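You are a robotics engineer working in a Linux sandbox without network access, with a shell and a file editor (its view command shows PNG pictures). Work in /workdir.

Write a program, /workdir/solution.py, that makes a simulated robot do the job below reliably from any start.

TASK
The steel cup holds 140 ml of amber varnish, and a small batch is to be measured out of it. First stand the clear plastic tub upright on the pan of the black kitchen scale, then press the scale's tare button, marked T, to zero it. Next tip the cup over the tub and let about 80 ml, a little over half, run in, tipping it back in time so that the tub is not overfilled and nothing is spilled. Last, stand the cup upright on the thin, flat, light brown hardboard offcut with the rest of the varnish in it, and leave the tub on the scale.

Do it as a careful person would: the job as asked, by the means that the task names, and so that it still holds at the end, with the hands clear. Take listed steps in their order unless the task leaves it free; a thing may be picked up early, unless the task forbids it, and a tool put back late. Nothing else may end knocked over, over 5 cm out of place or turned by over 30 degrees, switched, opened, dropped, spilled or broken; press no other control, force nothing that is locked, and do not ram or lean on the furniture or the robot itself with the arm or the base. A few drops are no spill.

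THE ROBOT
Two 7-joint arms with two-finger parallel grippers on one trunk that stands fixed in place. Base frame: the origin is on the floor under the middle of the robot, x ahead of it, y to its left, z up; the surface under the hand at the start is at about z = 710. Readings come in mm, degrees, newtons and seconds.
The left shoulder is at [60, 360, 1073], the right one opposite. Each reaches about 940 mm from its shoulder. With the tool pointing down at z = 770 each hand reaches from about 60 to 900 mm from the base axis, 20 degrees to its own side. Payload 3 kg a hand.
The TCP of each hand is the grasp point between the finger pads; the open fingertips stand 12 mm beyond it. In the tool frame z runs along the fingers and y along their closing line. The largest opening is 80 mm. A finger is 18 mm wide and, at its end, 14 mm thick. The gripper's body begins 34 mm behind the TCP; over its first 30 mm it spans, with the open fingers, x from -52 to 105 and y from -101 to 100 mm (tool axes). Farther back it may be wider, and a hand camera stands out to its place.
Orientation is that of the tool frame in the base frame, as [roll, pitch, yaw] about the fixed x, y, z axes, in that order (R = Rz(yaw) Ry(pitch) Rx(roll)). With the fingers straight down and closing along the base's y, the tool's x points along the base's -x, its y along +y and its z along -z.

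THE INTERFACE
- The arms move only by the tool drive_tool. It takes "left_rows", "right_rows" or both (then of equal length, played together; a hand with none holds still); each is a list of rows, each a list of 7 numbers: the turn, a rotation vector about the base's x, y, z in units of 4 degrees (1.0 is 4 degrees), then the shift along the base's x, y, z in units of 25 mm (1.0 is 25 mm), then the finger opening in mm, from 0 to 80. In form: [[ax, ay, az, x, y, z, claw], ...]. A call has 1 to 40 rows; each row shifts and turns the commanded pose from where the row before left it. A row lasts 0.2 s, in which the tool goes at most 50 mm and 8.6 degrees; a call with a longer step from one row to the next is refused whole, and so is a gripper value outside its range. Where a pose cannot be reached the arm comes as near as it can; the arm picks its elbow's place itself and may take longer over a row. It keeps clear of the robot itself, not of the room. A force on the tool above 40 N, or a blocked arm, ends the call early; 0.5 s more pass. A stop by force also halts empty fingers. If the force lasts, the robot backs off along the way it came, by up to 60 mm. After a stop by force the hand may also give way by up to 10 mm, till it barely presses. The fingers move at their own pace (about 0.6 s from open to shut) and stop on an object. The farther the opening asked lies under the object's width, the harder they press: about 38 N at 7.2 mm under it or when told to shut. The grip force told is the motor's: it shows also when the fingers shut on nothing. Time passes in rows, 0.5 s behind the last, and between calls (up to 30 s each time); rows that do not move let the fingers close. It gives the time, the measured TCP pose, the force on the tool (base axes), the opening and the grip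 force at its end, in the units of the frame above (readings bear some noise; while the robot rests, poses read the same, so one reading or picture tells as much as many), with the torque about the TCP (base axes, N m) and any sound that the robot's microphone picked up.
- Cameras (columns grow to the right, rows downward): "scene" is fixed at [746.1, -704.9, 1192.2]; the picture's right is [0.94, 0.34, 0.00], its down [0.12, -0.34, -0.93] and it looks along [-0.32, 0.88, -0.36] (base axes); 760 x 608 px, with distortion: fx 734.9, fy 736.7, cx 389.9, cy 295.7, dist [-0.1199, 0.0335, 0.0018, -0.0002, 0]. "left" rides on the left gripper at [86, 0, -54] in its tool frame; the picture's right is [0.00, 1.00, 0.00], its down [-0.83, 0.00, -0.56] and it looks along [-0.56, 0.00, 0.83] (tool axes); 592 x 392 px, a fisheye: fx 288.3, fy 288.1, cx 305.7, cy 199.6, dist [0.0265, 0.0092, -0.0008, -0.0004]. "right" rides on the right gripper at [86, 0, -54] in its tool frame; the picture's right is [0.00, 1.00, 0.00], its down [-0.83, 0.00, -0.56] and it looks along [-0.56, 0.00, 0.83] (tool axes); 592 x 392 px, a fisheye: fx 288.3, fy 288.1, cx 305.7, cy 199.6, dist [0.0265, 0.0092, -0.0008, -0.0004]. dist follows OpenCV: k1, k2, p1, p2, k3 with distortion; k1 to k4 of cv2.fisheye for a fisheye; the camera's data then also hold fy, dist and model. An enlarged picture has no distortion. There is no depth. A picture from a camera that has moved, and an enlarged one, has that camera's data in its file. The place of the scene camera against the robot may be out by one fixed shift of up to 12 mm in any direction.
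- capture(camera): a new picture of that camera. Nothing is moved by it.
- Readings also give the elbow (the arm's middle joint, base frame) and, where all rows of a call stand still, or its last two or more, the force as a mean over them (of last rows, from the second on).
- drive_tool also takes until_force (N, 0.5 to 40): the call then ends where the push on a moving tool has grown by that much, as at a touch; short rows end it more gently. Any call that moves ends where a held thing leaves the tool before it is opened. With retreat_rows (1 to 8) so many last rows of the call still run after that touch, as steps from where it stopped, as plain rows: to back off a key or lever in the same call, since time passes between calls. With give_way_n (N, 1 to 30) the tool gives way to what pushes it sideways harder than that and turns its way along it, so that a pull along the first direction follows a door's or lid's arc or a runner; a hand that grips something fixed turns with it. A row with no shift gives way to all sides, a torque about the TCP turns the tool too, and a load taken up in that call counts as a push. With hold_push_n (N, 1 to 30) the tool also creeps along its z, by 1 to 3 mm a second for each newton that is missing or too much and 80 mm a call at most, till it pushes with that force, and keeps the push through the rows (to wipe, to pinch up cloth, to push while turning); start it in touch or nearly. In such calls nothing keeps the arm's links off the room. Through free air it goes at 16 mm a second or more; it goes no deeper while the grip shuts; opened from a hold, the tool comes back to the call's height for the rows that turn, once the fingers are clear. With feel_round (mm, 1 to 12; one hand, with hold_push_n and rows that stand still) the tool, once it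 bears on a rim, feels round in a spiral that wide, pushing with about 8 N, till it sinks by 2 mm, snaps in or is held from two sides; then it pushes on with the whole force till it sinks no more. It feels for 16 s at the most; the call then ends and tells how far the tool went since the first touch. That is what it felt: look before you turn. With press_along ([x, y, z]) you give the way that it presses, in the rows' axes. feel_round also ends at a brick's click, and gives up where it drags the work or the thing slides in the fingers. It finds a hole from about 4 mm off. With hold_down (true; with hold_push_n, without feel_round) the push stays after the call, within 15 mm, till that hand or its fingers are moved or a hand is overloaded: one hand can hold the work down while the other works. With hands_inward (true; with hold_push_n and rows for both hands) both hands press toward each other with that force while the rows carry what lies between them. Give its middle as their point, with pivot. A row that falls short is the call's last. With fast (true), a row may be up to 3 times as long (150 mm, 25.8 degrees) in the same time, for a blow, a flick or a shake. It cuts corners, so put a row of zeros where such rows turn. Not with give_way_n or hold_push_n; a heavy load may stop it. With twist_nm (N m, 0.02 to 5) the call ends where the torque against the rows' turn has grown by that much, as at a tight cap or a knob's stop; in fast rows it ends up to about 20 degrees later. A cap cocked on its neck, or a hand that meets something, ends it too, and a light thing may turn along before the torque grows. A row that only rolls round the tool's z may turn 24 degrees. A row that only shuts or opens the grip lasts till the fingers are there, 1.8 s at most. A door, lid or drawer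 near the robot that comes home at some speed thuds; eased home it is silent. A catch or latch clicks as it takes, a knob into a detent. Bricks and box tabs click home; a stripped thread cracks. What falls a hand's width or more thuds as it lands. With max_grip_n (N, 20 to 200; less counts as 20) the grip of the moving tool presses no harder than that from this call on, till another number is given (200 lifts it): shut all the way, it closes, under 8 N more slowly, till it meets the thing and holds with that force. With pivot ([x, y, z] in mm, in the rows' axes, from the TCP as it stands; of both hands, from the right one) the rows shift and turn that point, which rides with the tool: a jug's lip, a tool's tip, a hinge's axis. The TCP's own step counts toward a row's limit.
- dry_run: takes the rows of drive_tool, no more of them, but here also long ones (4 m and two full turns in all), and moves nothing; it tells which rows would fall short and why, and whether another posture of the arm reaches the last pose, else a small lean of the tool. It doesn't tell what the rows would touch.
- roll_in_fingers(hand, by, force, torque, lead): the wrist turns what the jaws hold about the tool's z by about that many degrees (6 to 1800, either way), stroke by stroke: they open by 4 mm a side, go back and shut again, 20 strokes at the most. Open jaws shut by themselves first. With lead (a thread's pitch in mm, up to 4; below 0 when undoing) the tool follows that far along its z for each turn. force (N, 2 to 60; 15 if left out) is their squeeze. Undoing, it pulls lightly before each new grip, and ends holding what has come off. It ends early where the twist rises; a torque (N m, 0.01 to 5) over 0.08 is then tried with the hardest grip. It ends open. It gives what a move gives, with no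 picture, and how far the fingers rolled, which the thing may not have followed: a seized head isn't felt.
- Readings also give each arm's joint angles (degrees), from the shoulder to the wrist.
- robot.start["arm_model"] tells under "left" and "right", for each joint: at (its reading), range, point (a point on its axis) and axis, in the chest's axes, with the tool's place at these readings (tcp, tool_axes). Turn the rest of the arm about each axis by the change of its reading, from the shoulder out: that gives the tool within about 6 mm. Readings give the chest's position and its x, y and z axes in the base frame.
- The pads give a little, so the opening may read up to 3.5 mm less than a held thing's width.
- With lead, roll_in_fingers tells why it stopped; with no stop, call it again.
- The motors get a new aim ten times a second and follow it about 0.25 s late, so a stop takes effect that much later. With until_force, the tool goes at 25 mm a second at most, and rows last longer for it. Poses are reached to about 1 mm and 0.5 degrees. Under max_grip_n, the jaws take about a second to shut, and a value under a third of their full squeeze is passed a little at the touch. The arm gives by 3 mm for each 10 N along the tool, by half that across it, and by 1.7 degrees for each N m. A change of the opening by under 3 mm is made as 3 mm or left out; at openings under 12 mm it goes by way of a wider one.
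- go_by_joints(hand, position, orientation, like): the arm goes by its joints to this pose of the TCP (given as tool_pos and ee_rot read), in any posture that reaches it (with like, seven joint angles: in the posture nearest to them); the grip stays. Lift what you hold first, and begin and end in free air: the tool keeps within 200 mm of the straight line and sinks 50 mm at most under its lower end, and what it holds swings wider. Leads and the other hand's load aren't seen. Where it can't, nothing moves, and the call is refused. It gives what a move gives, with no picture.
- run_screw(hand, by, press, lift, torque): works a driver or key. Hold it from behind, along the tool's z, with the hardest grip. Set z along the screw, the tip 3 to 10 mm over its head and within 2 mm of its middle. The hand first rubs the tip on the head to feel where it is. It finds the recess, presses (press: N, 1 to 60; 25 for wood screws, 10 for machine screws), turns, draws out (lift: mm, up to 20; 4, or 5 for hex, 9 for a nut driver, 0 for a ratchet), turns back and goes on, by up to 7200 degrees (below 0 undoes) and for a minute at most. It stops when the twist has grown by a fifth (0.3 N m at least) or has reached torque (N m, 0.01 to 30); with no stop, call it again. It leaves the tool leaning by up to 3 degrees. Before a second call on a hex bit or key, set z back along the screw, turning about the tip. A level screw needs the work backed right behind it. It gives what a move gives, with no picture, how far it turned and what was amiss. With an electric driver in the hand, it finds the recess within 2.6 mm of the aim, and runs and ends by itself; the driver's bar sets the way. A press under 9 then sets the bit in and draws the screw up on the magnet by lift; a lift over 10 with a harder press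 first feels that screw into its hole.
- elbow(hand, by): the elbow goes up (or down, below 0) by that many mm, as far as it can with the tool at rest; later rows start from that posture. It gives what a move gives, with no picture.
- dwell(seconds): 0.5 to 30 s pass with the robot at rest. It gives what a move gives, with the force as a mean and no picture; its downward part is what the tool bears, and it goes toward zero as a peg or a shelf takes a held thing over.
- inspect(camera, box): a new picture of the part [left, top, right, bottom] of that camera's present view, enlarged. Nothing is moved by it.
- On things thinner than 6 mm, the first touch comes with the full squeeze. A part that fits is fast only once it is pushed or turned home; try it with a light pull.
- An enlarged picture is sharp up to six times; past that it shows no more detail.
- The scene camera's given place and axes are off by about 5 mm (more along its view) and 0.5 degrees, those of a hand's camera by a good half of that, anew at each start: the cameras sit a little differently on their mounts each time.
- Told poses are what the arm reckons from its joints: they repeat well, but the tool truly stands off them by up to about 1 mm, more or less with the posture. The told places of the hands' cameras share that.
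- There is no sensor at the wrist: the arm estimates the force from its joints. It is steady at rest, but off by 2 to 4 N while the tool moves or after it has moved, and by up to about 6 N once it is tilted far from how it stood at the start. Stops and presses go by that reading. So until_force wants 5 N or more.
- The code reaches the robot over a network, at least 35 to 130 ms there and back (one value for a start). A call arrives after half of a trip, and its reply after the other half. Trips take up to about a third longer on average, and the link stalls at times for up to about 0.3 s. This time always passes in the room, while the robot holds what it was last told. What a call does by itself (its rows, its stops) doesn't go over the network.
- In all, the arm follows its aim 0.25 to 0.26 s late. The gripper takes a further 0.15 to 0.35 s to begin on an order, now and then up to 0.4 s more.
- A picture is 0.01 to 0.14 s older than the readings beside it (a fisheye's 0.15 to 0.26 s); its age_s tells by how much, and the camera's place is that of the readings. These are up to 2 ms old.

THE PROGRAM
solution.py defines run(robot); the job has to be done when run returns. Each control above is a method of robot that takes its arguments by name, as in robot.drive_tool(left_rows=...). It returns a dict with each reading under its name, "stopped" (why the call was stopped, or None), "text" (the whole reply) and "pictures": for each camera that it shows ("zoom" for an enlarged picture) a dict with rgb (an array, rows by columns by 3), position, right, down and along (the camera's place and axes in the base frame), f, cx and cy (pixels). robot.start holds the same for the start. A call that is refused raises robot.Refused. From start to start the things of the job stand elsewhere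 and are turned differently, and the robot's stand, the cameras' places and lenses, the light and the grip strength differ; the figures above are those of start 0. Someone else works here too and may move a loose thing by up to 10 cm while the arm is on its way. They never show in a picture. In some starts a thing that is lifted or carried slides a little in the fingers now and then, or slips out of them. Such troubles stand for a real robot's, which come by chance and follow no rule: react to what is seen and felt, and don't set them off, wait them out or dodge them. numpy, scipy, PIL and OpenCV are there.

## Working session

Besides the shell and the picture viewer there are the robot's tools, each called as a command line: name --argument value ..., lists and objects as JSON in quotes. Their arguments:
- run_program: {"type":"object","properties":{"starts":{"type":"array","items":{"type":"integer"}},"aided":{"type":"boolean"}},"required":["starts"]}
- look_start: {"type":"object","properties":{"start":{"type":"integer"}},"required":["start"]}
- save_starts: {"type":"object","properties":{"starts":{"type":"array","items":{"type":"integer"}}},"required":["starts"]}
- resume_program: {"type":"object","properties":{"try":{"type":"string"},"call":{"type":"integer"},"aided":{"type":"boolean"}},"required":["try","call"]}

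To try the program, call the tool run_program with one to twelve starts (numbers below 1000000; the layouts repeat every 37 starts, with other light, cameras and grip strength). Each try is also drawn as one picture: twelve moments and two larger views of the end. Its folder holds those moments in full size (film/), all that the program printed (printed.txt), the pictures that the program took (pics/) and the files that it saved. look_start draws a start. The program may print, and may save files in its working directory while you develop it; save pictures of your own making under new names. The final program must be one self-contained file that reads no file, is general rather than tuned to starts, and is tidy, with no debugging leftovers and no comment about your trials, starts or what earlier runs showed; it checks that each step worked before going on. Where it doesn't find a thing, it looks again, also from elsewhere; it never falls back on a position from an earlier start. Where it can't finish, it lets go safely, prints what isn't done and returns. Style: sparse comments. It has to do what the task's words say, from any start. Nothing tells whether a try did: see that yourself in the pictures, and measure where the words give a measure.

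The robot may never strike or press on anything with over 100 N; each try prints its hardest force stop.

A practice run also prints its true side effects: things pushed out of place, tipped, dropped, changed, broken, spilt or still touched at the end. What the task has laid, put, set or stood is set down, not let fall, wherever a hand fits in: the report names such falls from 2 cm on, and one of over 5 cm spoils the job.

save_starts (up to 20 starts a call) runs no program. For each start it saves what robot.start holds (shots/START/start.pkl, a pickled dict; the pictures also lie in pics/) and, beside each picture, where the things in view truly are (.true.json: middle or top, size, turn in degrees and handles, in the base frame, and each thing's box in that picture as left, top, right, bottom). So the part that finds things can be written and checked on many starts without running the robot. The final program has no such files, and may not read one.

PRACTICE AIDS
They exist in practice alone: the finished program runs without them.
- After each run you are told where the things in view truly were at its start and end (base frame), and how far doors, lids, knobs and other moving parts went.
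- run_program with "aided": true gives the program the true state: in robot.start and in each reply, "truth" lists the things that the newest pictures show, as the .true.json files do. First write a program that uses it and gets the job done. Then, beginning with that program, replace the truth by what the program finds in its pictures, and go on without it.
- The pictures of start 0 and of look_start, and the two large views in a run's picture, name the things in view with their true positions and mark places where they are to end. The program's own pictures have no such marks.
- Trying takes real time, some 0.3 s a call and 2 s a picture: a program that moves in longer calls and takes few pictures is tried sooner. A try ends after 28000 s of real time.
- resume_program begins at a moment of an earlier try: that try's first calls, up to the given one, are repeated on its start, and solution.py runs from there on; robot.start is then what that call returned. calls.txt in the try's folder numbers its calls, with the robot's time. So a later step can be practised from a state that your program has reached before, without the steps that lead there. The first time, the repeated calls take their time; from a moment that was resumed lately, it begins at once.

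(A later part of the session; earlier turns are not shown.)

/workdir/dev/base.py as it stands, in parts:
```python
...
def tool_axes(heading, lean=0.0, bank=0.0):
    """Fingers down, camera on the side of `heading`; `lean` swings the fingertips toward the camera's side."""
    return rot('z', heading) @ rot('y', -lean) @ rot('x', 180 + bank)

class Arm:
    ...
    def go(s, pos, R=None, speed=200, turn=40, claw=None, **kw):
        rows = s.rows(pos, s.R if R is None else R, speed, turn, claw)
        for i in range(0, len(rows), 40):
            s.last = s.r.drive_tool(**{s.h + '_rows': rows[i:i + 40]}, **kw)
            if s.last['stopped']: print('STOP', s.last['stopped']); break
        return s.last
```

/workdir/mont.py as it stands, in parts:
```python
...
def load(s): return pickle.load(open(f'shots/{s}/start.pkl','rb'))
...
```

View /tmp/a.jpg

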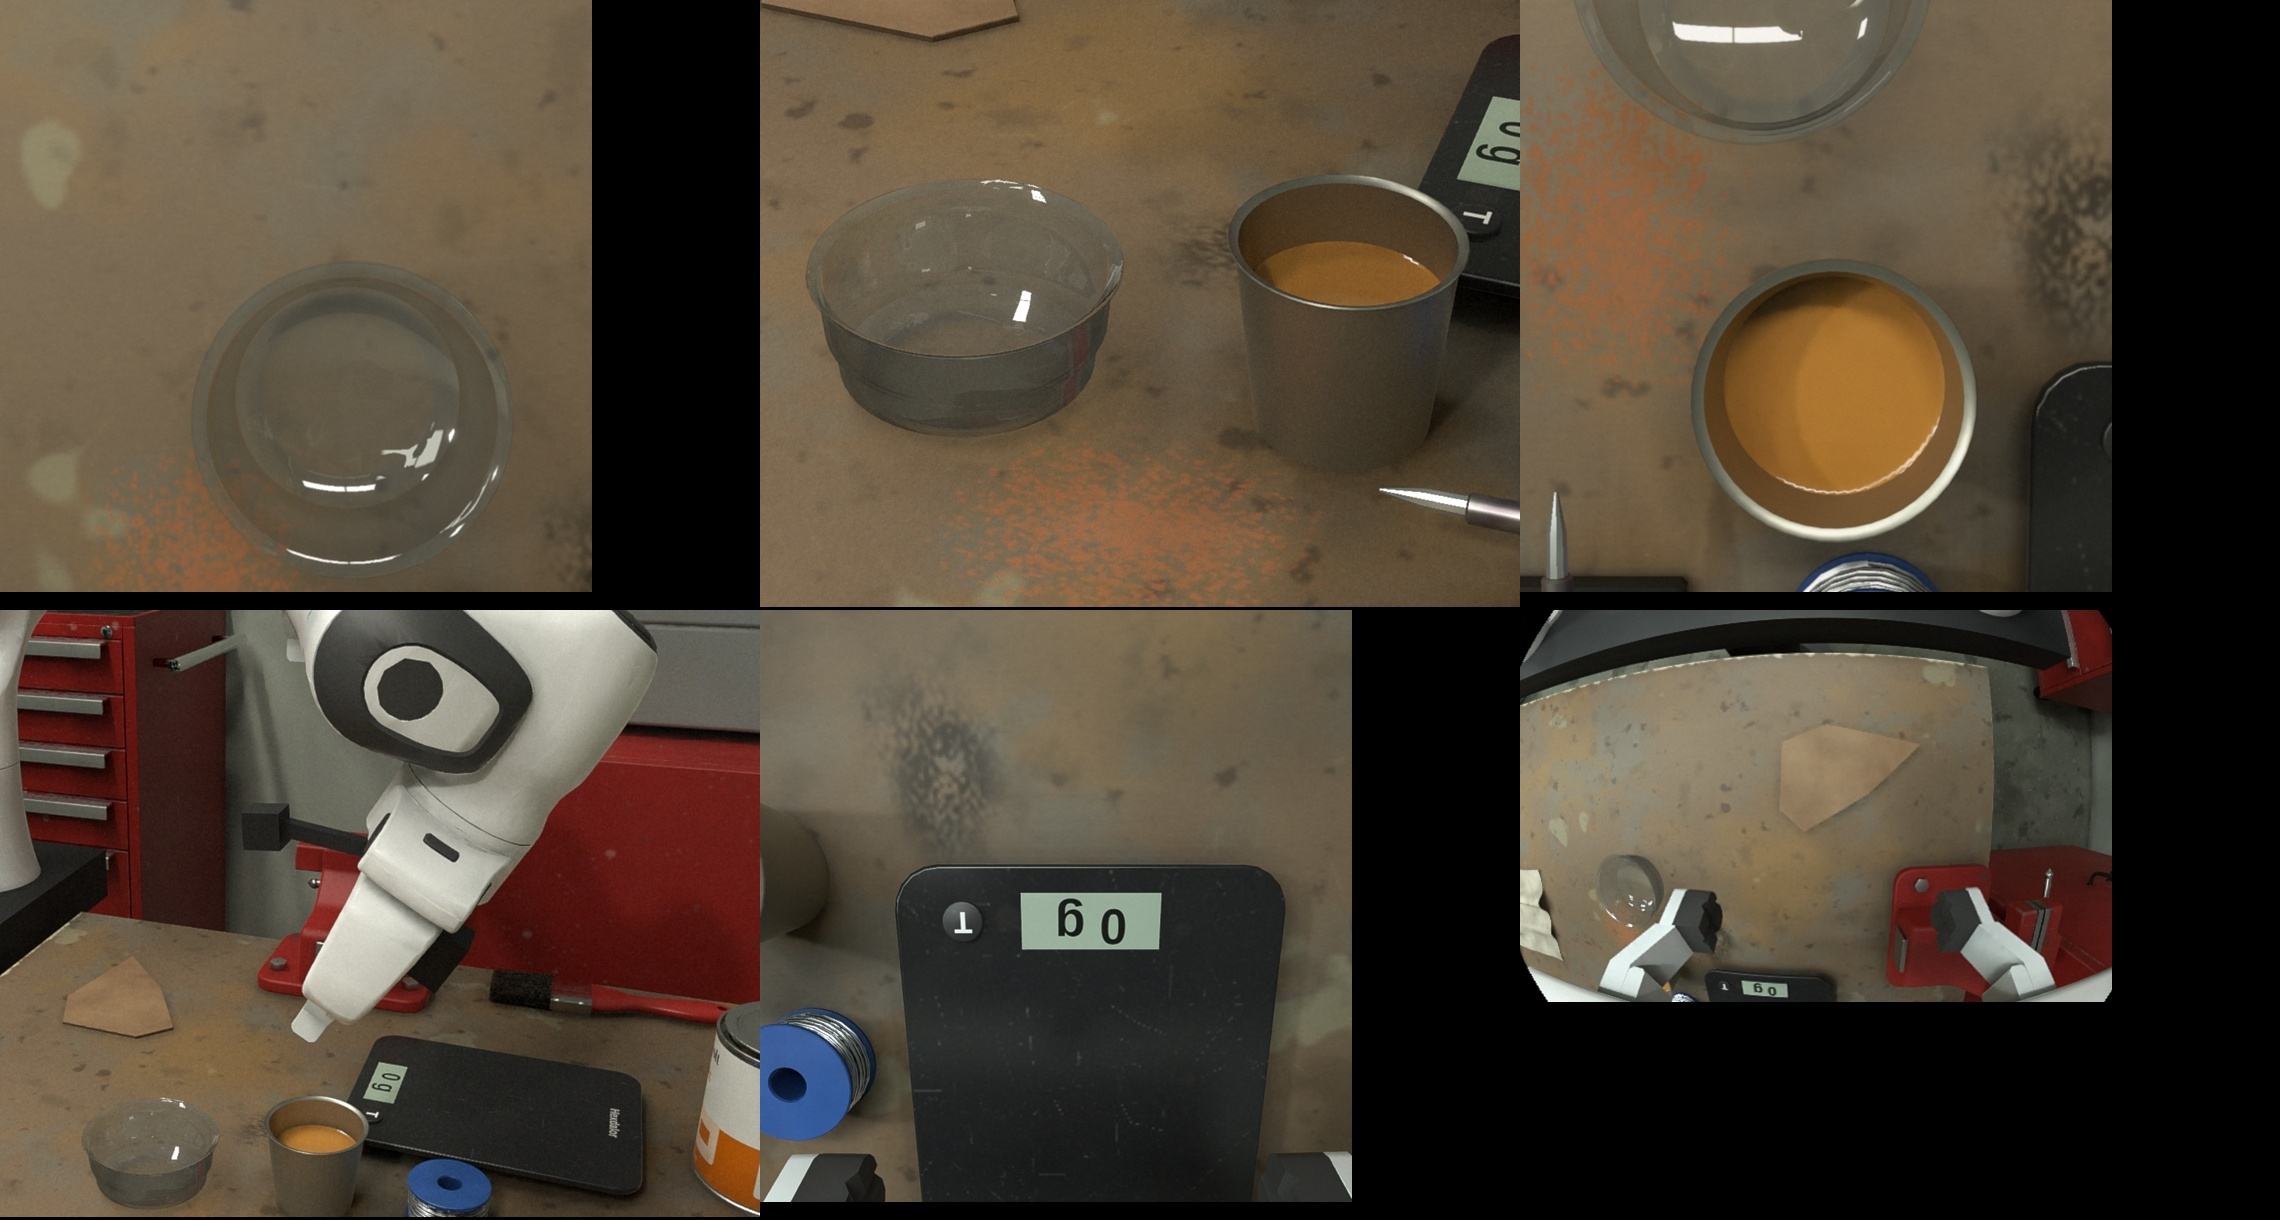

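```bash
cd /workdir; cat > dev/cam.py <<'E'
def project(p, P):
    """Base-frame points -> pixels of picture p."""
    d = np.asarray(P, float) - p['position']
    x, y, z = d @ p['right'], d @ p['down'], d @ p['along']
    k = p.get('dist')
    if p.get('model') == 'fisheye':
        r = np.hypot(x, y) + 1e-9
        t = np.arctan2(r, z)
        s = t * (1 + k[0] * t**2 + k[1] * t**4 + k[2] * t**6 + k[3] * t**8) / r
        a, b = x * s, y * s
    else:
        z = np.maximum(z, 1e-3)
        a, b = x / z, y / z
        if k is not None:
            r2 = np.minimum(a * a + b * b, 1.2)
            s = 1 + k[0] * r2 + k[1] * r2**2 + k[4] * r2**3
            a, b = (a * s + 2 * k[2] * a * b + k[3] * (r2 + 2 * a * a),
                    b * s + k[2] * (r2 + 2 * b * b) + 2 * k[3] * a * b)
    return np.stack([p['cx'] + p['f'] * a, p['cy'] + p.get('fy', p['f']) * b], -1)

def ring(c, r, z, n=72):
    t = np.linspace(0, 2*np.pi, n, endpoint=False)
    return np.stack([c[0]+r*np.cos(t), c[1]+r*np.sin(t), np.full(n, float(z))], -1)
E
python3 - <<'E'
exec(open('dev/base.py').read()); exec(open('dev/cam.py').read())
o=pickle.load(open('runs/003_start0/out.pkl','rb'))
p=o['c']['pictures']['zoom']
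S=2.5
im=cv2.resize(p['rgb'],None,fx=S,fy=S,interpolation=cv2.INTER_CUBIC)
im=np.clip(im*1.6,0,255).astype(np.uint8)
# fit offset using cup rim extremes
def draw(c,r,z,col,off):
    for q in project(p,ring(c,r,z,60))+off: cv2.circle(im,(int((q[0]+.5)*S),int((q[1]+.5)*S)),1,col,-1)
q=project(p,ring((593,-76),35.5,772)); print(q.min(0),q.max(0))
off=np.array([589,241])-(q.min(0)+q.max(0))/2; print(off)
draw((593,-76),35.5,772,(0,255,0),off); draw((593,-76),27,710,(0,255,0),off); draw((593,-76),32.5,768,(255,0,0),off)
draw((478,-98),48,753,(0,255,0),off); draw((478,-98),38,710,(0,255,0),off); draw((478,-98),44,750,(255,0,0),off)
cv2.imwrite('/tmp/a.jpg',im[380:1250,:,::-1])
E
```

```text
[461.93955322 196.76681781] [699.36673071 329.11195673]
[  8.34685804 -21.93938727]
```

View /tmp/a.jpg

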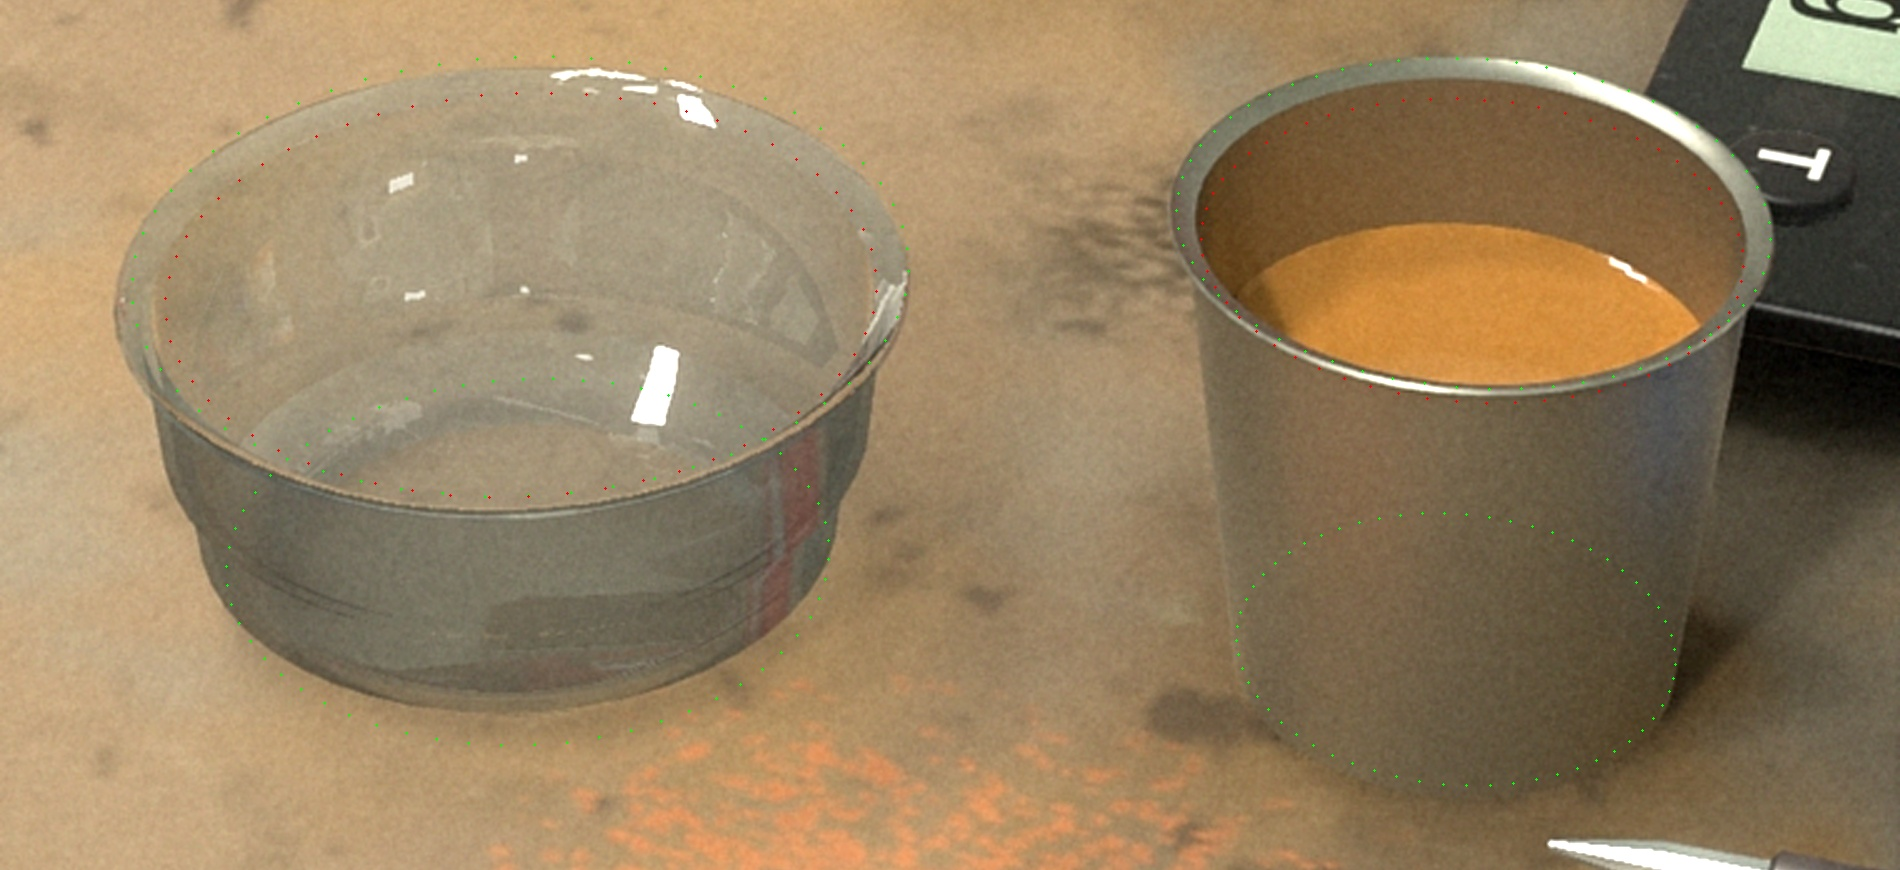

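```bash
cd /workdir; cat > dev/e2.py <<'E'
def tr(r,*names):
    for t in r['truth']:
        if any(n in t['name'] for n in names): print('   ',{k:v for k,v in t.items() if k not in('box',)})
def st(tag,a):
    r=a.last; h=a.h
    print(tag,'t',r['clock'],r[h+'_tool_pos'],r[h+'_ee_rot'],'F',r[h+'_contact_force'],'T',r[h+'_torque'],'w',r[h+'_width'],r[h+'_grasp_force'],'q',r[h+'_joint angles'],r['stopped'])
def u(deg): return np.array([np.cos(np.radians(deg)),np.sin(np.radians(deg)),0.])
def run(robot):
    T={t['name']:t for t in robot.start['truth']}
    L,R=Arm(robot,'left'),Arm(robot,'right')
    out={}
    def zoom(tag,cam,P,half):
        p=robot.capture(camera=cam)['pictures'][cam]
        q=project(p,P); H,W=p['rgb'].shape[:2]
        b=[max(0,q[0]-half),max(0,q[1]-half),min(W,q[0]+half),min(H,q[1]+half)]
        r=robot.inspect(camera=cam,box=[int(v) for v in b]); out[tag]=r['pictures']['zoom']; return r
    Z=np.array([0,0,1.])
    tub=np.array(T['clear plastic tub']['centre']); tub[2]=0
    cup=np.array(T['steel varnish cup']['centre']); cup[2]=0
    pan=np.array(T['kitchen scale pan']['top']); pan[2]=0
    btn=np.array(T['kitchen scale tare button']['centre']); btn[2]=0
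    off=np.array(T['hardboard offcut']['centre']); off[2]=0
    side=240
    Rg=tool_axes(side-90,0,-7)
    print(Rg[:,2],u(side))
    g=tub+44*u(side)+742*Z
    R.go(g-70*Rg[:,2],Rg,claw=30); st('above',R)
    R.go(g,Rg,speed=80); st('down',R)
    zoom('t0','scene',g,70)
    R.last=robot.drive_tool(right_rows=[[0,0,0,0,0,0,0]]*3,max_grip_n=20); R.claw=0; st('grip',R); tr(R.last,'tub')
    tr(zoom('t1','scene',g,70),'tub')
    R.go(g+90*Z,Rg,speed=100); st('lift',R)
    tr(zoom('t2','scene',g+90*Z,70),'tub')
    out['t3']=robot.capture(camera='right')['pictures']['right']
    side=215
    Rg=tool_axes(side-90,0,-7)
    g=pan+44*u(side)+(742+18)*Z
    R.go(g+72*Z,Rg); st('over',R)
    R.go(g+15*Z,Rg); st('over',R);  tr(zoom('t4','scene',g,90),'tub')
    R.go(g-3*Z,Rg,until_force=5); st('set',R); tr(zoom('t5','scene',g,90),'tub')
    R.last=robot.drive_tool(right_rows=[[0,0,0,0,0,0,30]]*3); R.claw=30
    R.go(g-80*Rg[:,2],Rg); st('up',R); tr(zoom('t6','scene',g,90),'tub')
    Rb=tool_axes(180,0)
    R.go(btn+820*Z,Rb,claw=0); R.go(btn+752*Z,Rb); st('btn',R)
    zoom('b0','right',btn+728*Z+[0,40,0],120)
    R.go(btn+736*Z,Rb,until_force=6); st('press',R); tr(R.last,'tare')
    R.go(btn+820*Z,Rb); st('up',R)
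    zoom('b1','right',btn+728*Z+[0,40,0],120)
    R.go([450,-300,1000],Rb,claw=80)
    H=np.degrees(np.arctan2(cup[1]-360,cup[0]-60))
    L.go([500,150,950],tool_axes(90,0)); L.go([500,100,950],tool_axes(0,20)); st('flip',L)
    Rc=tool_axes(H,40)
    g=cup+757*Z-3*Rc[:,2]
    L.go(g-80*Rc[:,2],Rc); st('pre',L)
    out['c0']=robot.capture(camera='left')['pictures']['left']
    L.go(g,Rc,speed=60); st('at',L)
    out['c1']=robot.capture(camera='left')['pictures']['left']
    tr(zoom('c2','scene',g,70),'cup')
    L.last=robot.drive_tool(left_rows=[[0,0,0,0,0,0,0]]*3,max_grip_n=60); L.claw=0; st('grip',L); tr(L.last,'cup')
    L.go(g+100*Z,Rc,speed=60); st('lift',L); tr(zoom('c3','scene',g+100*Z,70),'cup')
    out['c4']=robot.capture(camera='left')['pictures']['left']
    lip=Rc.T@(cup+35.5*u(H)+773*Z-g)
    H=np.degrees(np.arctan2(pan[1]-360,pan[0]-60))
    def pose(th,z):
        Rp=tool_axes(H,40-th); return pan-15*u(H)+z*Z-Rp@lip,Rp
    disp=btn+[0,55,728]
    Ro=tool_axes(130,0)
    R.go([560,-90,860],Ro); st('obs',R)
    L.go(*pose(0,860),speed=80,turn=20); st('over',L)
    out['p0']=robot.capture(camera='left')['pictures']['left']
    out['p1']=robot.capture(camera='right')['pictures']['right']
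    for th in [10,20,25,28,31,34,37,40,43,46,49,52]:
        z=772+8+63*np.cos(np.radians(th))*max(0,1-th/60)+8
        L.go(*pose(th,z),speed=60,turn=10); st('tilt %d'%th,L)
        for k in range(2):
            r=zoom('d%02d_%d'%(th,k),'right',disp,60)
        tr(r,'cup','tub')
        out['l%02d'%th]=robot.capture(camera='left')['pictures']['left']
        zoom('s%02d'%th,'scene',pan+780*Z,90)
    L.go(*pose(20,830),speed=60,turn=20); L.go(*pose(0,860),speed=60,turn=20)
    zoom('d99_0','right',disp,60)
    R.go([450,-300,1000],Rb)
    Rp=tool_axes(60,40)
    g=off+760*Z-3*Rp[:,2]
    L.go(g+90*Z,Rp,speed=100,turn=25); st('off',L)
    L.go(g+10*Z,Rp,speed=80); L.go(g-5*Z,Rp,until_force=5); st('set',L)
    L.last=robot.drive_tool(left_rows=[[0,0,0,0,0,0,80]]*3); L.claw=80
    L.go(g-100*Rp[:,2],Rp,speed=80); st('away',L)
    tr(zoom('e','scene',g,70),'cup')
    pickle.dump(out,open('out.pkl','wb'))
E
cat dev/base.py dev/cam.py dev/e2.py > solution.py
cat > dev/sheet.py <<'E'
import pickle,cv2,numpy as np,sys,re
def sheet(items,out='/tmp/a.jpg',w=400,cols=5,h=None):
    h=h or w
    ims=[]
    for k,im in items:
        s=min(w/im.shape[1],h/im.shape[0]); im=cv2.resize(im,None,fx=s,fy=s,interpolation=cv2.INTER_AREA if s<1 else cv2.INTER_CUBIC)
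        if im.ndim==2: im=np.dstack([im]*3)
        c=np.zeros((h,w,3),np.uint8); c[:min(h,im.shape[0]),:min(w,im.shape[1])]=im[:h,:w]
        cv2.putText(c,str(k),(4,16),0,0.55,(255,255,0),1,cv2.LINE_AA); ims.append(c)
    while len(ims)%cols: ims.append(np.zeros((h,w,3),np.uint8))
    cv2.imwrite(out,np.vstack([np.hstack(ims[i:i+cols]) for i in range(0,len(ims),cols)])[:,:,::-1])
if __name__=='__main__':
    o=pickle.load(open(sys.argv[1],'rb'))
    sheet([(k,p['rgb']) for k,p in o.items() if re.match(sys.argv[2],k)],w=int(sys.argv[3]),cols=int(sys.argv[4]),h=int(sys.argv[5]) if len(sys.argv)>5 else None,out=sys.argv[6] if len(sys.argv)>6 else '/tmp/a.jpg')
E
```

```text
(no output)
```

run_program --starts '[7]' --aided true

```text
start 7: the program ran to its end; ended at 90 s after 156 calls; force stops 1, the hardest at 62 N; side effects: none; picture: runs/004_start7/film.png
truly, at the start (base frame, mm): clear plastic tub middle [552.0, -186.0, 732.0], turned -77.0 degrees; kitchen scale pan top [718.0, 70.0, 728.0], turned -90.0 degrees; kitchen scale tare button middle [614.0, 15.0, 729.0], slid to -0.0 (shut 0.0, open 2.0); steel varnish cup middle [464.0, -36.0, 742.0], turned -46.0 degrees; hardboard offcut middle [324.0, 274.0, 712.0], turned -157.0 degrees; vice jaw middle [532.0, 350.0, 780.0], slid to 0.0 (shut 0.0, open 80.0); kitchen scale middle [700.0, 70.0, 719.0], turned -90.0 degrees; lid middle [900.0, 60.0, 829.0], turned -90.0 degrees; paint brush middle [780.0, 310.0, 718.0], turned -177.0 degrees; vice screw bar middle [532.0, 425.0, 756.0], turned to 0.0 degrees (shut 0.0, open 200.0); cotton rag middle [573.0, -433.0, 715.0], its own corners [[658.0, -333.0, 711.0], [481.0, -339.0, 714.0], [482.0, -531.0, 713.0], [664.0,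 -529.0, 712.0]], 87% lying open; soldering iron middle [727.0, -155.0, 752.0], turned 180.0 degrees; reel of solder middle [685.0, -65.0, 725.0], turned 180.0 degrees; soldering station switch middle [743.0, -312.0, 744.0], turned to -22.0 degrees (shut -22.0, open 22.0); soldering iron rest middle [740.0, -155.0, 737.0], turned 180.0 degrees; tin of insulating varnish middle [900.0, 60.0, 768.0], turned -90.0 degrees
truly, at the end (base frame, mm): clear plastic tub middle [714.0, 70.0, 750.0], turned -104.0 degrees; kitchen scale pan top [718.0, 70.0, 728.0], turned -90.0 degrees; kitchen scale tare button middle [614.0, 15.0, 729.0], slid to -0.0 (shut 0.0, open 2.0); steel varnish cup middle [480.0, -18.0, 742.0], turned -45.0 degrees; hardboard offcut middle [324.0, 274.0, 712.0], turned -157.0 degrees; vice jaw middle [532.0, 350.0, 780.0], slid to 0.0 (shut 0.0, open 80.0); vice screw bar middle [532.0, 425.0, 756.0], turned to 0.0 degrees (shut 0.0, open 200.0); cotton rag middle [573.0, -433.0, 715.0], its own corners [[658.0, -333.0, 711.0], [481.0, -339.0, 714.0], [482.0, -531.0, 713.0], [664.0, -529.0, 712.0]], 87% lying open; soldering station switch middle [743.0, -312.0, 744.0], turned to -22.0 degrees (shut -22.0, open 22.0); red test prod middle [655.0, -510.0, 718.0], turned 180.0 degrees; soldering iron middle [727.0, -155.0, 752.0], turned 180.0 degrees; soldering iron rest middle [740.0, -155.0, 737.0], turned 180.0 degrees; reel of solder middle [685.0, -65.0, 725.0], turned 180.0 degrees; soldering station middle [820.0, -280.0, 752.0], turned 180.0 degrees
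truly, parts that move: kitchen scale tare button slides from 0 (shut) to 2 (open) mm: -0 at the start, -0 to 1.4 on the way, -0 at the end; vice jaw slides from 0 (shut) to 80 (open) mm: 0 at the start, 0 to 0 on the way, 0 at the end; vice screw bar turns from 0 (shut) to 200 (open) degrees: 0 at the start, 0 to 0 on the way, 0 at the end; soldering station switch turns from -22 (shut) to 22 (open) degrees: -22 at the start, -22 to -22 on the way, -22 at the end
.0]}
tilt 43 t 66.4 [642.6, 103.6, 809.3] [180.0, -19.3, -23.6] F [-0.7, -0.7, 0.9] T [0.03, -0.19, 0.23] w 0.0 29.4 q [30.6, 51.9, -12.7, 77.4, -162.1, -33.2, -12.7] None
    {'name': 'clear plastic tub', 'centre': [714.0, 70.0, 750.0], 'size': [98.0, 96.0, 44.0], 'yaw': -104.0, 'tilt': 0, 'foot_top_z': [728.0, 772.0]}
    {'name': 'steel varnish cup', 'centre': [480.0, -18.0, 742.0], 'size': [72.0, 70.0, 63.0], 'yaw': -45.0, 'tilt': 0, 'foot_top_z': [710.0, 773.0]}
tilt 46 t 67.8 [641.6, 103.3, 809.2] [180.0, -19.3, -23.6] F [-0.5, -0.4, 0.6] T [0.06, -0.15, 0.13] w 0.0 29.8 q [30.7, 51.6, -12.7, 77.8, -162.1, -33.0, -12.7] None
    {'name': 'clear plastic tub', 'centre': [714.0, 70.0, 750.0], 'size': [98.0, 96.0, 44.0], 'yaw': -104.0, 'tilt': 0, 'foot_top_z': [728.0, 772.0]}
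    {'name': 'steel varnish cup', 'centre': [480.0, -18.0, 742.0], 'size': [72.0, 70.0, 63.0], 'yaw': -45.0, 'tilt': 0, 'foot_top_z': [710.0, 773.0]}
tilt 49 t 72.0 [633.7, 106.8, 802.9] [-179.8, -18.2, -23.7] F [0.2, -1.1, 0.1] T [0.28, 0.0, 0.12] w 0.0 29.5 q [31.0, 51.5, -12.9, 79.2, -162.0, -32.9, -12.9] None
    {'name': 'clear plastic tub', 'centre': [714.0, 70.0, 750.0], 'size': [98.0, 96.0, 44.0], 'yaw': -104.0, 'tilt': 0, 'foot_top_z': [728.0, 772.0]}
    {'name': 'steel varnish cup', 'centre': [480.0, -18.0, 742.0], 'size': [72.0, 70.0, 63.0], 'yaw': -45.0, 'tilt': 0, 'foot_top_z': [710.0, 773.0]}
tilt 52 t 73.3 [633.7, 106.9, 802.8] [-179.8, -18.2, -23.7] F [0.2, -1.0, 0.1] T [0.28, 0.0, 0.11] w 0.0 29.2 q [31.0, 51.5, -12.9, 79.2, -162.0, -32.9, -12.9] None
    {'name': 'clear plastic tub', 'centre': [714.0, 70.0, 750.0], 'size': [98.0, 96.0, 44.0], 'yaw': -104.0, 'tilt': 0, 'foot_top_z': [728.0, 772.0]}
    {'name': 'steel varnish cup', 'centre': [480.0, -18.0, 742.0], 'size': [72.0, 70.0, 63.0], 'yaw': -45.0, 'tilt': 0, 'foot_top_z': [710.0, 773.0]}
off t 83.6 [322.6, 273.3, 852.3] [179.3, -40.2, 60.5] F [-1.4, -1.8, 1.1] T [-0.01, 0.07, 0.11] w 0.0 29.6 q [45.6, -9.6, -11.7, 170.6, -67.6, 46.5, -25.3] None
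set t 86.5 [323.0, 273.2, 757.4] [-179.9, -40.2, 59.6] F [-2.1, -0.8, 1.8] T [-0.11, 0.01, 0.1] w 0.0 29.3 q [48.5, 17.0, -15.3, 161.5, -83.1, 36.0, -4.1] None
away t 90.3 [290.6, 216.0, 838.9] [180.0, -40.0, 60.1] F [-1.9, -1.3, 1.6] T [-0.12, 0.21, 0.0] w 80.1 0.0 q [54.8, -3.7, -6.4, 166.8, -55.9, 48.0, -21.6] None
    {'name': 'steel varnish cup', 'centre': [480.0, -18.0, 742.0], 'size': [72.0, 70.0, 63.0], 'yaw': -45.0, 'tilt': 0, 'foot_top_z': [710.0, 773.0]}
```

```bash
cd /workdir; head -52 runs/004_start7/printed.txt | cut -c1-260; python3 dev/sheet.py runs/004_start7/out.pkl '[tbc]' 450 5
```

```text
[ 0.06093467  0.10554195 -0.99254615] [-0.5       -0.8660254  0.       ]
above t 2.0 [526.4, -231.6, 811.7] [173.1, -0.1, 149.9] F [0.3, -1.0, 1.0] T [0.09, 0.0, 0.03] w 30.3 0.0 q [7.8, 18.3, 7.4, 142.8, 10.5, 14.5, 34.7] None
down t 3.6 [529.1, -224.3, 742.0] [173.1, 0.0, 150.0] F [0.7, -2.4, 0.1] T [0.18, 0.16, 0.17] w 30.3 0.1 q [8.7, 30.8, 7.4, 138.6, 10.6, 6.1, 34.4] None
grip t 6.9 [530.2, -223.5, 744.1] [172.4, 0.1, 150.3] F [-0.4, -0.6, 2.5] T [0.3, -0.2, 0.13] w 3.7 19.8 q [7.5, 30.6, 8.5, 138.8, 10.8, 5.6, 33.5] None
    {'name': 'clear plastic tub', 'centre': [551.0, -187.0, 733.0], 'size': [98.0, 96.0, 44.0], 'yaw': -77.0, 'tilt': 2, 'foot_top_z': [709.0, 757.0]}
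    {'name': 'clear plastic tub', 'centre': [551.0, -187.0, 733.0], 'size': [98.0, 96.0, 44.0], 'yaw': -77.0, 'tilt': 2, 'foot_top_z': [709.0, 757.0]}
lift t 9.1 [529.8, -224.0, 829.9] [173.5, 0.1, 149.9] F [-0.4, -2.8, -0.4] T [0.23, -0.07, 0.08] w 3.6 18.3 q [10.0, 15.8, 6.0, 142.3, 9.4, 17.5, 36.9] None
    {'name': 'clear plastic tub', 'centre': [551.0, -189.0, 816.0], 'size': [98.0, 96.0, 44.0], 'yaw': -78.0, 'tilt': 4, 'foot_top_z': [789.0, 844.0]}
over t 11.6 [681.4, 44.5, 833.0] [173.0, 0.0, 125.2] F [-0.9, -1.1, -0.3] T [0.1, -0.17, 0.12] w 2.7 17.8 q [36.0, 47.8, -3.7, 84.4, 4.4, 41.0, 85.4] None
over t 12.6 [682.1, 44.2, 774.9] [173.0, 0.0, 124.7] F [-0.6, -0.6, -0.4] T [-0.1, -0.06, 0.12] w 2.7 17.6 q [35.8, 54.3, -3.4, 82.1, 4.9, 36.7, 85.5] None
    {'name': 'clear plastic tub', 'centre': [715.0, 69.0, 761.0], 'size': [98.0, 96.0, 44.0], 'yaw': -106.0, 'tilt': 6, 'foot_top_z': [734.0, 788.0]}
STOP stopped in row 1 (right hand): the force on the tool changed by as much as was asked; the commanded pose now lies on the row's line, as far along as the tool got
set t 14.0 [681.9, 44.6, 765.8] [173.0, 0.0, 124.7] F [-1.2, -1.8, -0.1] T [0.14, -0.25, 0.06] w 2.7 18.1 q [35.8, 55.5, -3.4, 81.4, 5.0, 36.2, 85.5] stopped in row 1 (right hand): the force on the tool changed by as much as was asked; the commanded pose now l
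    {'name': 'clear plastic tub', 'centre': [716.0, 69.0, 753.0], 'size': [98.0, 96.0, 44.0], 'yaw': -106.0, 'tilt': 5, 'foot_top_z': [726.0, 780.0]}
up t 17.1 [674.0, 39.0, 839.9] [173.1, -0.1, 125.2] F [-0.8, -1.7, 0.2] T [0.03, -0.17, 0.08] w 29.8 0.0 q [36.2, 45.5, -3.9, 87.4, 4.7, 40.3, 85.1] None
    {'name': 'clear plastic tub', 'centre': [714.0, 70.0, 750.0], 'size': [98.0, 96.0, 44.0], 'yaw': -104.0, 'tilt': 0, 'foot_top_z': [728.0, 772.0]}
btn t 20.4 [613.9, 15.6, 752.7] [-180.0, -0.1, 179.9] F [0.0, -1.0, -0.1] T [0.03, -0.07, 0.04] w 0.0 29.9 q [29.1, 48.2, 5.4, 96.2, -6.8, 36.0, 38.3] None
STOP stopped in row 1 (right hand): the force on the tool changed by as much as was asked; the commanded pose now lies on the row's line, as far along as the tool got
press t 22.0 [614.0, 15.8, 741.1] [-180.0, -0.1, 179.6] F [-0.7, -2.1, 2.6] T [0.08, -0.08, 0.0] w 0.0 29.5 q [29.3, 49.7, 5.2, 95.4, -6.8, 35.3, 38.6] stopped in row 1 (right hand): the force on the tool changed by as much as was asked; the commanded pose now
    {'name': 'kitchen scale tare button', 'centre': [614.0, 15.0, 728.0], 'handles': [[614.0, 15.0, 729.0]], 'moves': 'slides', 'axis': [0.0, 0.0, -1.0], 'now': 1.4, 'shut_open': [0.0, 2.0]}
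up t 23.0 [613.8, 14.3, 818.5] [180.0, 0.1, -179.9] F [1.0, -1.5, 0.0] T [0.11, -0.06, 0.1] w 0.0 29.1 q [28.6, 40.2, 6.0, 99.2, -6.0, 40.9, 37.6] None
flip t 31.6 [500.1, 99.8, 950.4] [-179.9, -19.9, 0.0] F [-1.6, -1.2, -0.6] T [0.1, -0.12, 0.12] w 80.1 0.0 q [15.9, -0.4, 14.3, 144.3, -28.2, 21.1, -124.7] None
pre t 33.8 [426.3, 0.5, 821.6] [179.8, -40.3, -44.4] F [0.0, 2.5, -1.4] T [-0.21, -0.09, -0.07] w 80.1 0.0 q [5.4, 26.2, 33.5, 132.0, -159.4, 15.1, -35.3] None
at t 35.8 [461.9, -34.0, 758.8] [-179.8, -39.7, -44.6] F [-0.3, 0.0, -0.4] T [0.07, -0.12, 0.06] w 80.1 0.1 q [11.6, 40.5, 27.6, 119.7, -157.0, 17.3, -41.9] None
    {'name': 'steel varnish cup', 'centre': [464.0, -36.0, 742.0], 'size': [72.0, 70.0, 63.0], 'yaw': -46.0, 'tilt': 0, 'foot_top_z': [710.0, 773.0]}
grip t 38.1 [461.9, -33.6, 758.5] [-179.8, -39.7, -44.6] F [0.2, -0.2, -0.3] T [0.12, -0.11, 0.05] w 67.8 37.7 q [11.5, 40.5, 27.7, 119.8, -157.2, 17.3, -41.8] None
    {'name': 'steel varnish cup', 'centre': [464.0, -36.0, 742.0], 'size': [72.0, 70.0, 63.0], 'yaw': -46.0, 'tilt': 0, 'foot_top_z': [710.0, 773.0]}
STOP stopped in row 7 (left hand): the held thing left the tool; the commanded pose is now the measured one
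lift t 39.9 [462.9, -34.8, 828.1] [179.8, -39.9, -44.3] F [-0.2, 0.1, -1.6] T [-0.02, -0.19, -0.09] w 3.2 0.1 q [11.6, 30.3, 27.6, 122.2, -151.5, 10.3, -43.1] stopped in row 7 (left hand): the held thing left the tool; the commanded pose is now the measured on
    {'name': 'steel varnish cup', 'centre': [480.0, -18.0, 742.0], 'size': [72.0, 70.0, 63.0], 'yaw': -45.0, 'tilt': 0, 'foot_top_z': [710.0, 773.0]}
STOP stopped in row 7 (left hand): the force on the tool passed its limit at 62 N (the readings are from after the stop) (hand on the other arm); the commanded pose is now the measured one
obs t 42.3 [548.1, -112.9, 876.6] [178.3, -2.6, 138.2] F [0.3, -0.1, -1.1] T [-0.05, -0.08, 0.1] w 80.1 0.0 q [15.5, 17.1, 10.7, 128.6, -0.2, 34.0, 67.7] stopped in row 7 (left hand): the force on the tool passed its limit at 62 N (the readings are from after 
over t 46.0 [680.2, 107.4, 837.1] [176.3, -39.9, -19.1] F [-1.7, 0.0, 0.4] T [-0.05, -0.22, 0.05] w 0.0 29.5 q [4.7, 40.7, 11.5, 99.3, -132.9, -2.1, -56.1] None
tilt 10 t 48.0 [667.6, 90.8, 833.0] [-179.9, -30.1, -23.6] F [0.3, 0.9, -0.5] T [-0.02, 0.01, 0.05] w 0.0 29.6 q [41.4, 48.7, -31.9, 89.4, -120.5, -26.0, -48.3] None
    {'name': 'clear plastic tub', 'centre': [714.0, 70.0, 750.0], 'size': [98.0, 96.0, 44.0], 'yaw': -104.0, 'tilt': 0, 'foot_top_z': [728.0, 772.0]}
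    {'name': 'steel varnish cup', 'centre': [480.0, -18.0, 742.0], 'size': [72.0, 70.0, 63.0], 'yaw': -45.0, 'tilt': 0, 'foot_top_z': [710.0, 773.0]}
tilt 20 t 50.4 [666.6, 93.4, 828.4] [179.9, -23.2, -23.9] F [-0.8, 0.2, 0.8] T [-0.01, -0.12, 0.18] w 0.0 29.1 q [29.8, 52.1, -11.9, 73.6, -162.5, -32.6, -12.6] None
    {'name': 'clear plastic tub', 'centre': [714.0, 70.0, 750.0], 'size': [98.0, 96.0, 44.0], 'yaw': -104.0, 'tilt': 0, 'foot_top_z': [728.0, 772.0]}
    {'name': 'steel varnish cup', 'centre': [480.0, -18.0, 742.0], 'size': [72.0, 70.0, 63.0], 'yaw': -45.0, 'tilt': 0, 'foot_top_z': [710.0, 773.0]}
tilt 25 t 52.6 [660.7, 94.2, 823.4] [-179.9, -22.3, -23.6] F [-1.1, -0.3, 1.0] T [0.07, -0.05, 0.18] w 0.0 29.4 q [30.4, 52.1, -12.5, 74.4, -162.4, -32.8, -12.0] None
    {'name': 'clear plastic tub', 'centre': [714.0, 70.0, 750.0], 'size': [98.0, 96.0, 44.0], 'yaw': -104.0, 'tilt': 0, 'foot_top_z': [728.0, 772.0]}
    {'name': 'steel varnish cup', 'centre': [480.0, -18.0, 742.0], 'size': [72.0, 70.0, 63.0], 'yaw': -45.0, 'tilt': 0, 'foot_top_z': [710.0, 773.0]}
tilt 28 t 54.9 [657.3, 96.7, 821.1] [179.9, -21.9, -23.6] F [-1.0, -0.3, 1.1] T [0.09, -0.12, 0.09] w 0.0 29.2 q [30.2, 51.8, -12.3, 75.4, -162.3, -32.5, -12.4] None
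    {'name': 'clear plastic tub', 'centre': [714.0, 70.0, 750.0], 'size': [98.0, 96.0, 44.0], 'yaw': -104.0, 'tilt': 0, 'foot_top_z': [728.0, 772.0]}
    {'name': 'steel varnish cup', 'centre': [480.0, -18.0, 742.0], 'size': [72.0, 70.0, 63.0], 'yaw': -45.0, 'tilt': 0, 'foot_top_z': [710.0, 773.0]}
tilt 31 t 57.5 [653.3, 98.1, 817.9] [-179.8, -21.3, -23.7] F [-0.7, -0.4, 2.6] T [0.1, -0.01, 0.15] w 0.0 29.7 q [30.7, 51.7, -12.7, 76.1, -162.4, -32.5, -12.2] None
    {'name': 'clear plastic tub', 'centre': [714.0, 70.0, 750.0], 'size': [98.0, 96.0, 44.0], 'yaw': -104.0, 'tilt': 0, 'foot_top_z': [728.0, 772.0]}
    {'name': 'steel varnish cup', 'centre': [480.0, -18.0, 742.0], 'size': [72.0, 70.0, 63.0], 'yaw': -45.0, 'tilt': 0, 'foot_top_z': [710.0, 773.0]}
tilt 34 t 60.3 [648.8, 101.0, 814.3] [179.9, -20.3, -23.6] F [-0.3, -0.3, 1.8] T [0.07, 0.07, 0.17] w 0.0 29.8 q [30.3, 51.8, -12.4, 76.6, -162.1, -32.9, -12.7] None
    {'name': 'clear plastic tub', 'centre': [714.0, 70.0, 750.0], 'size': [98.0, 96.0, 44.0], 'yaw': -104.0, 'tilt': 0, 'foot_top_z': [728.0, 772.0]}
    {'name': 'steel varnish cup', 'centre': [480.0, -18.0, 742.0], 'size': [72.0, 70.0, 63.0], 'yaw': -45.0, 'tilt': 0, 'foot_top_z': [710.0, 773.0]}
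tilt 37 t 61.7 [647.8, 101.0, 814.5] [179.9, -20.4, -23.6] F [-0.7, -0.7, 1.7] T [0.13, 0.03, 0.2] w 0.0 29.7 q [30.4, 51.5, -12.4, 77.0, -162.1, -32.8, -12.7] None
```

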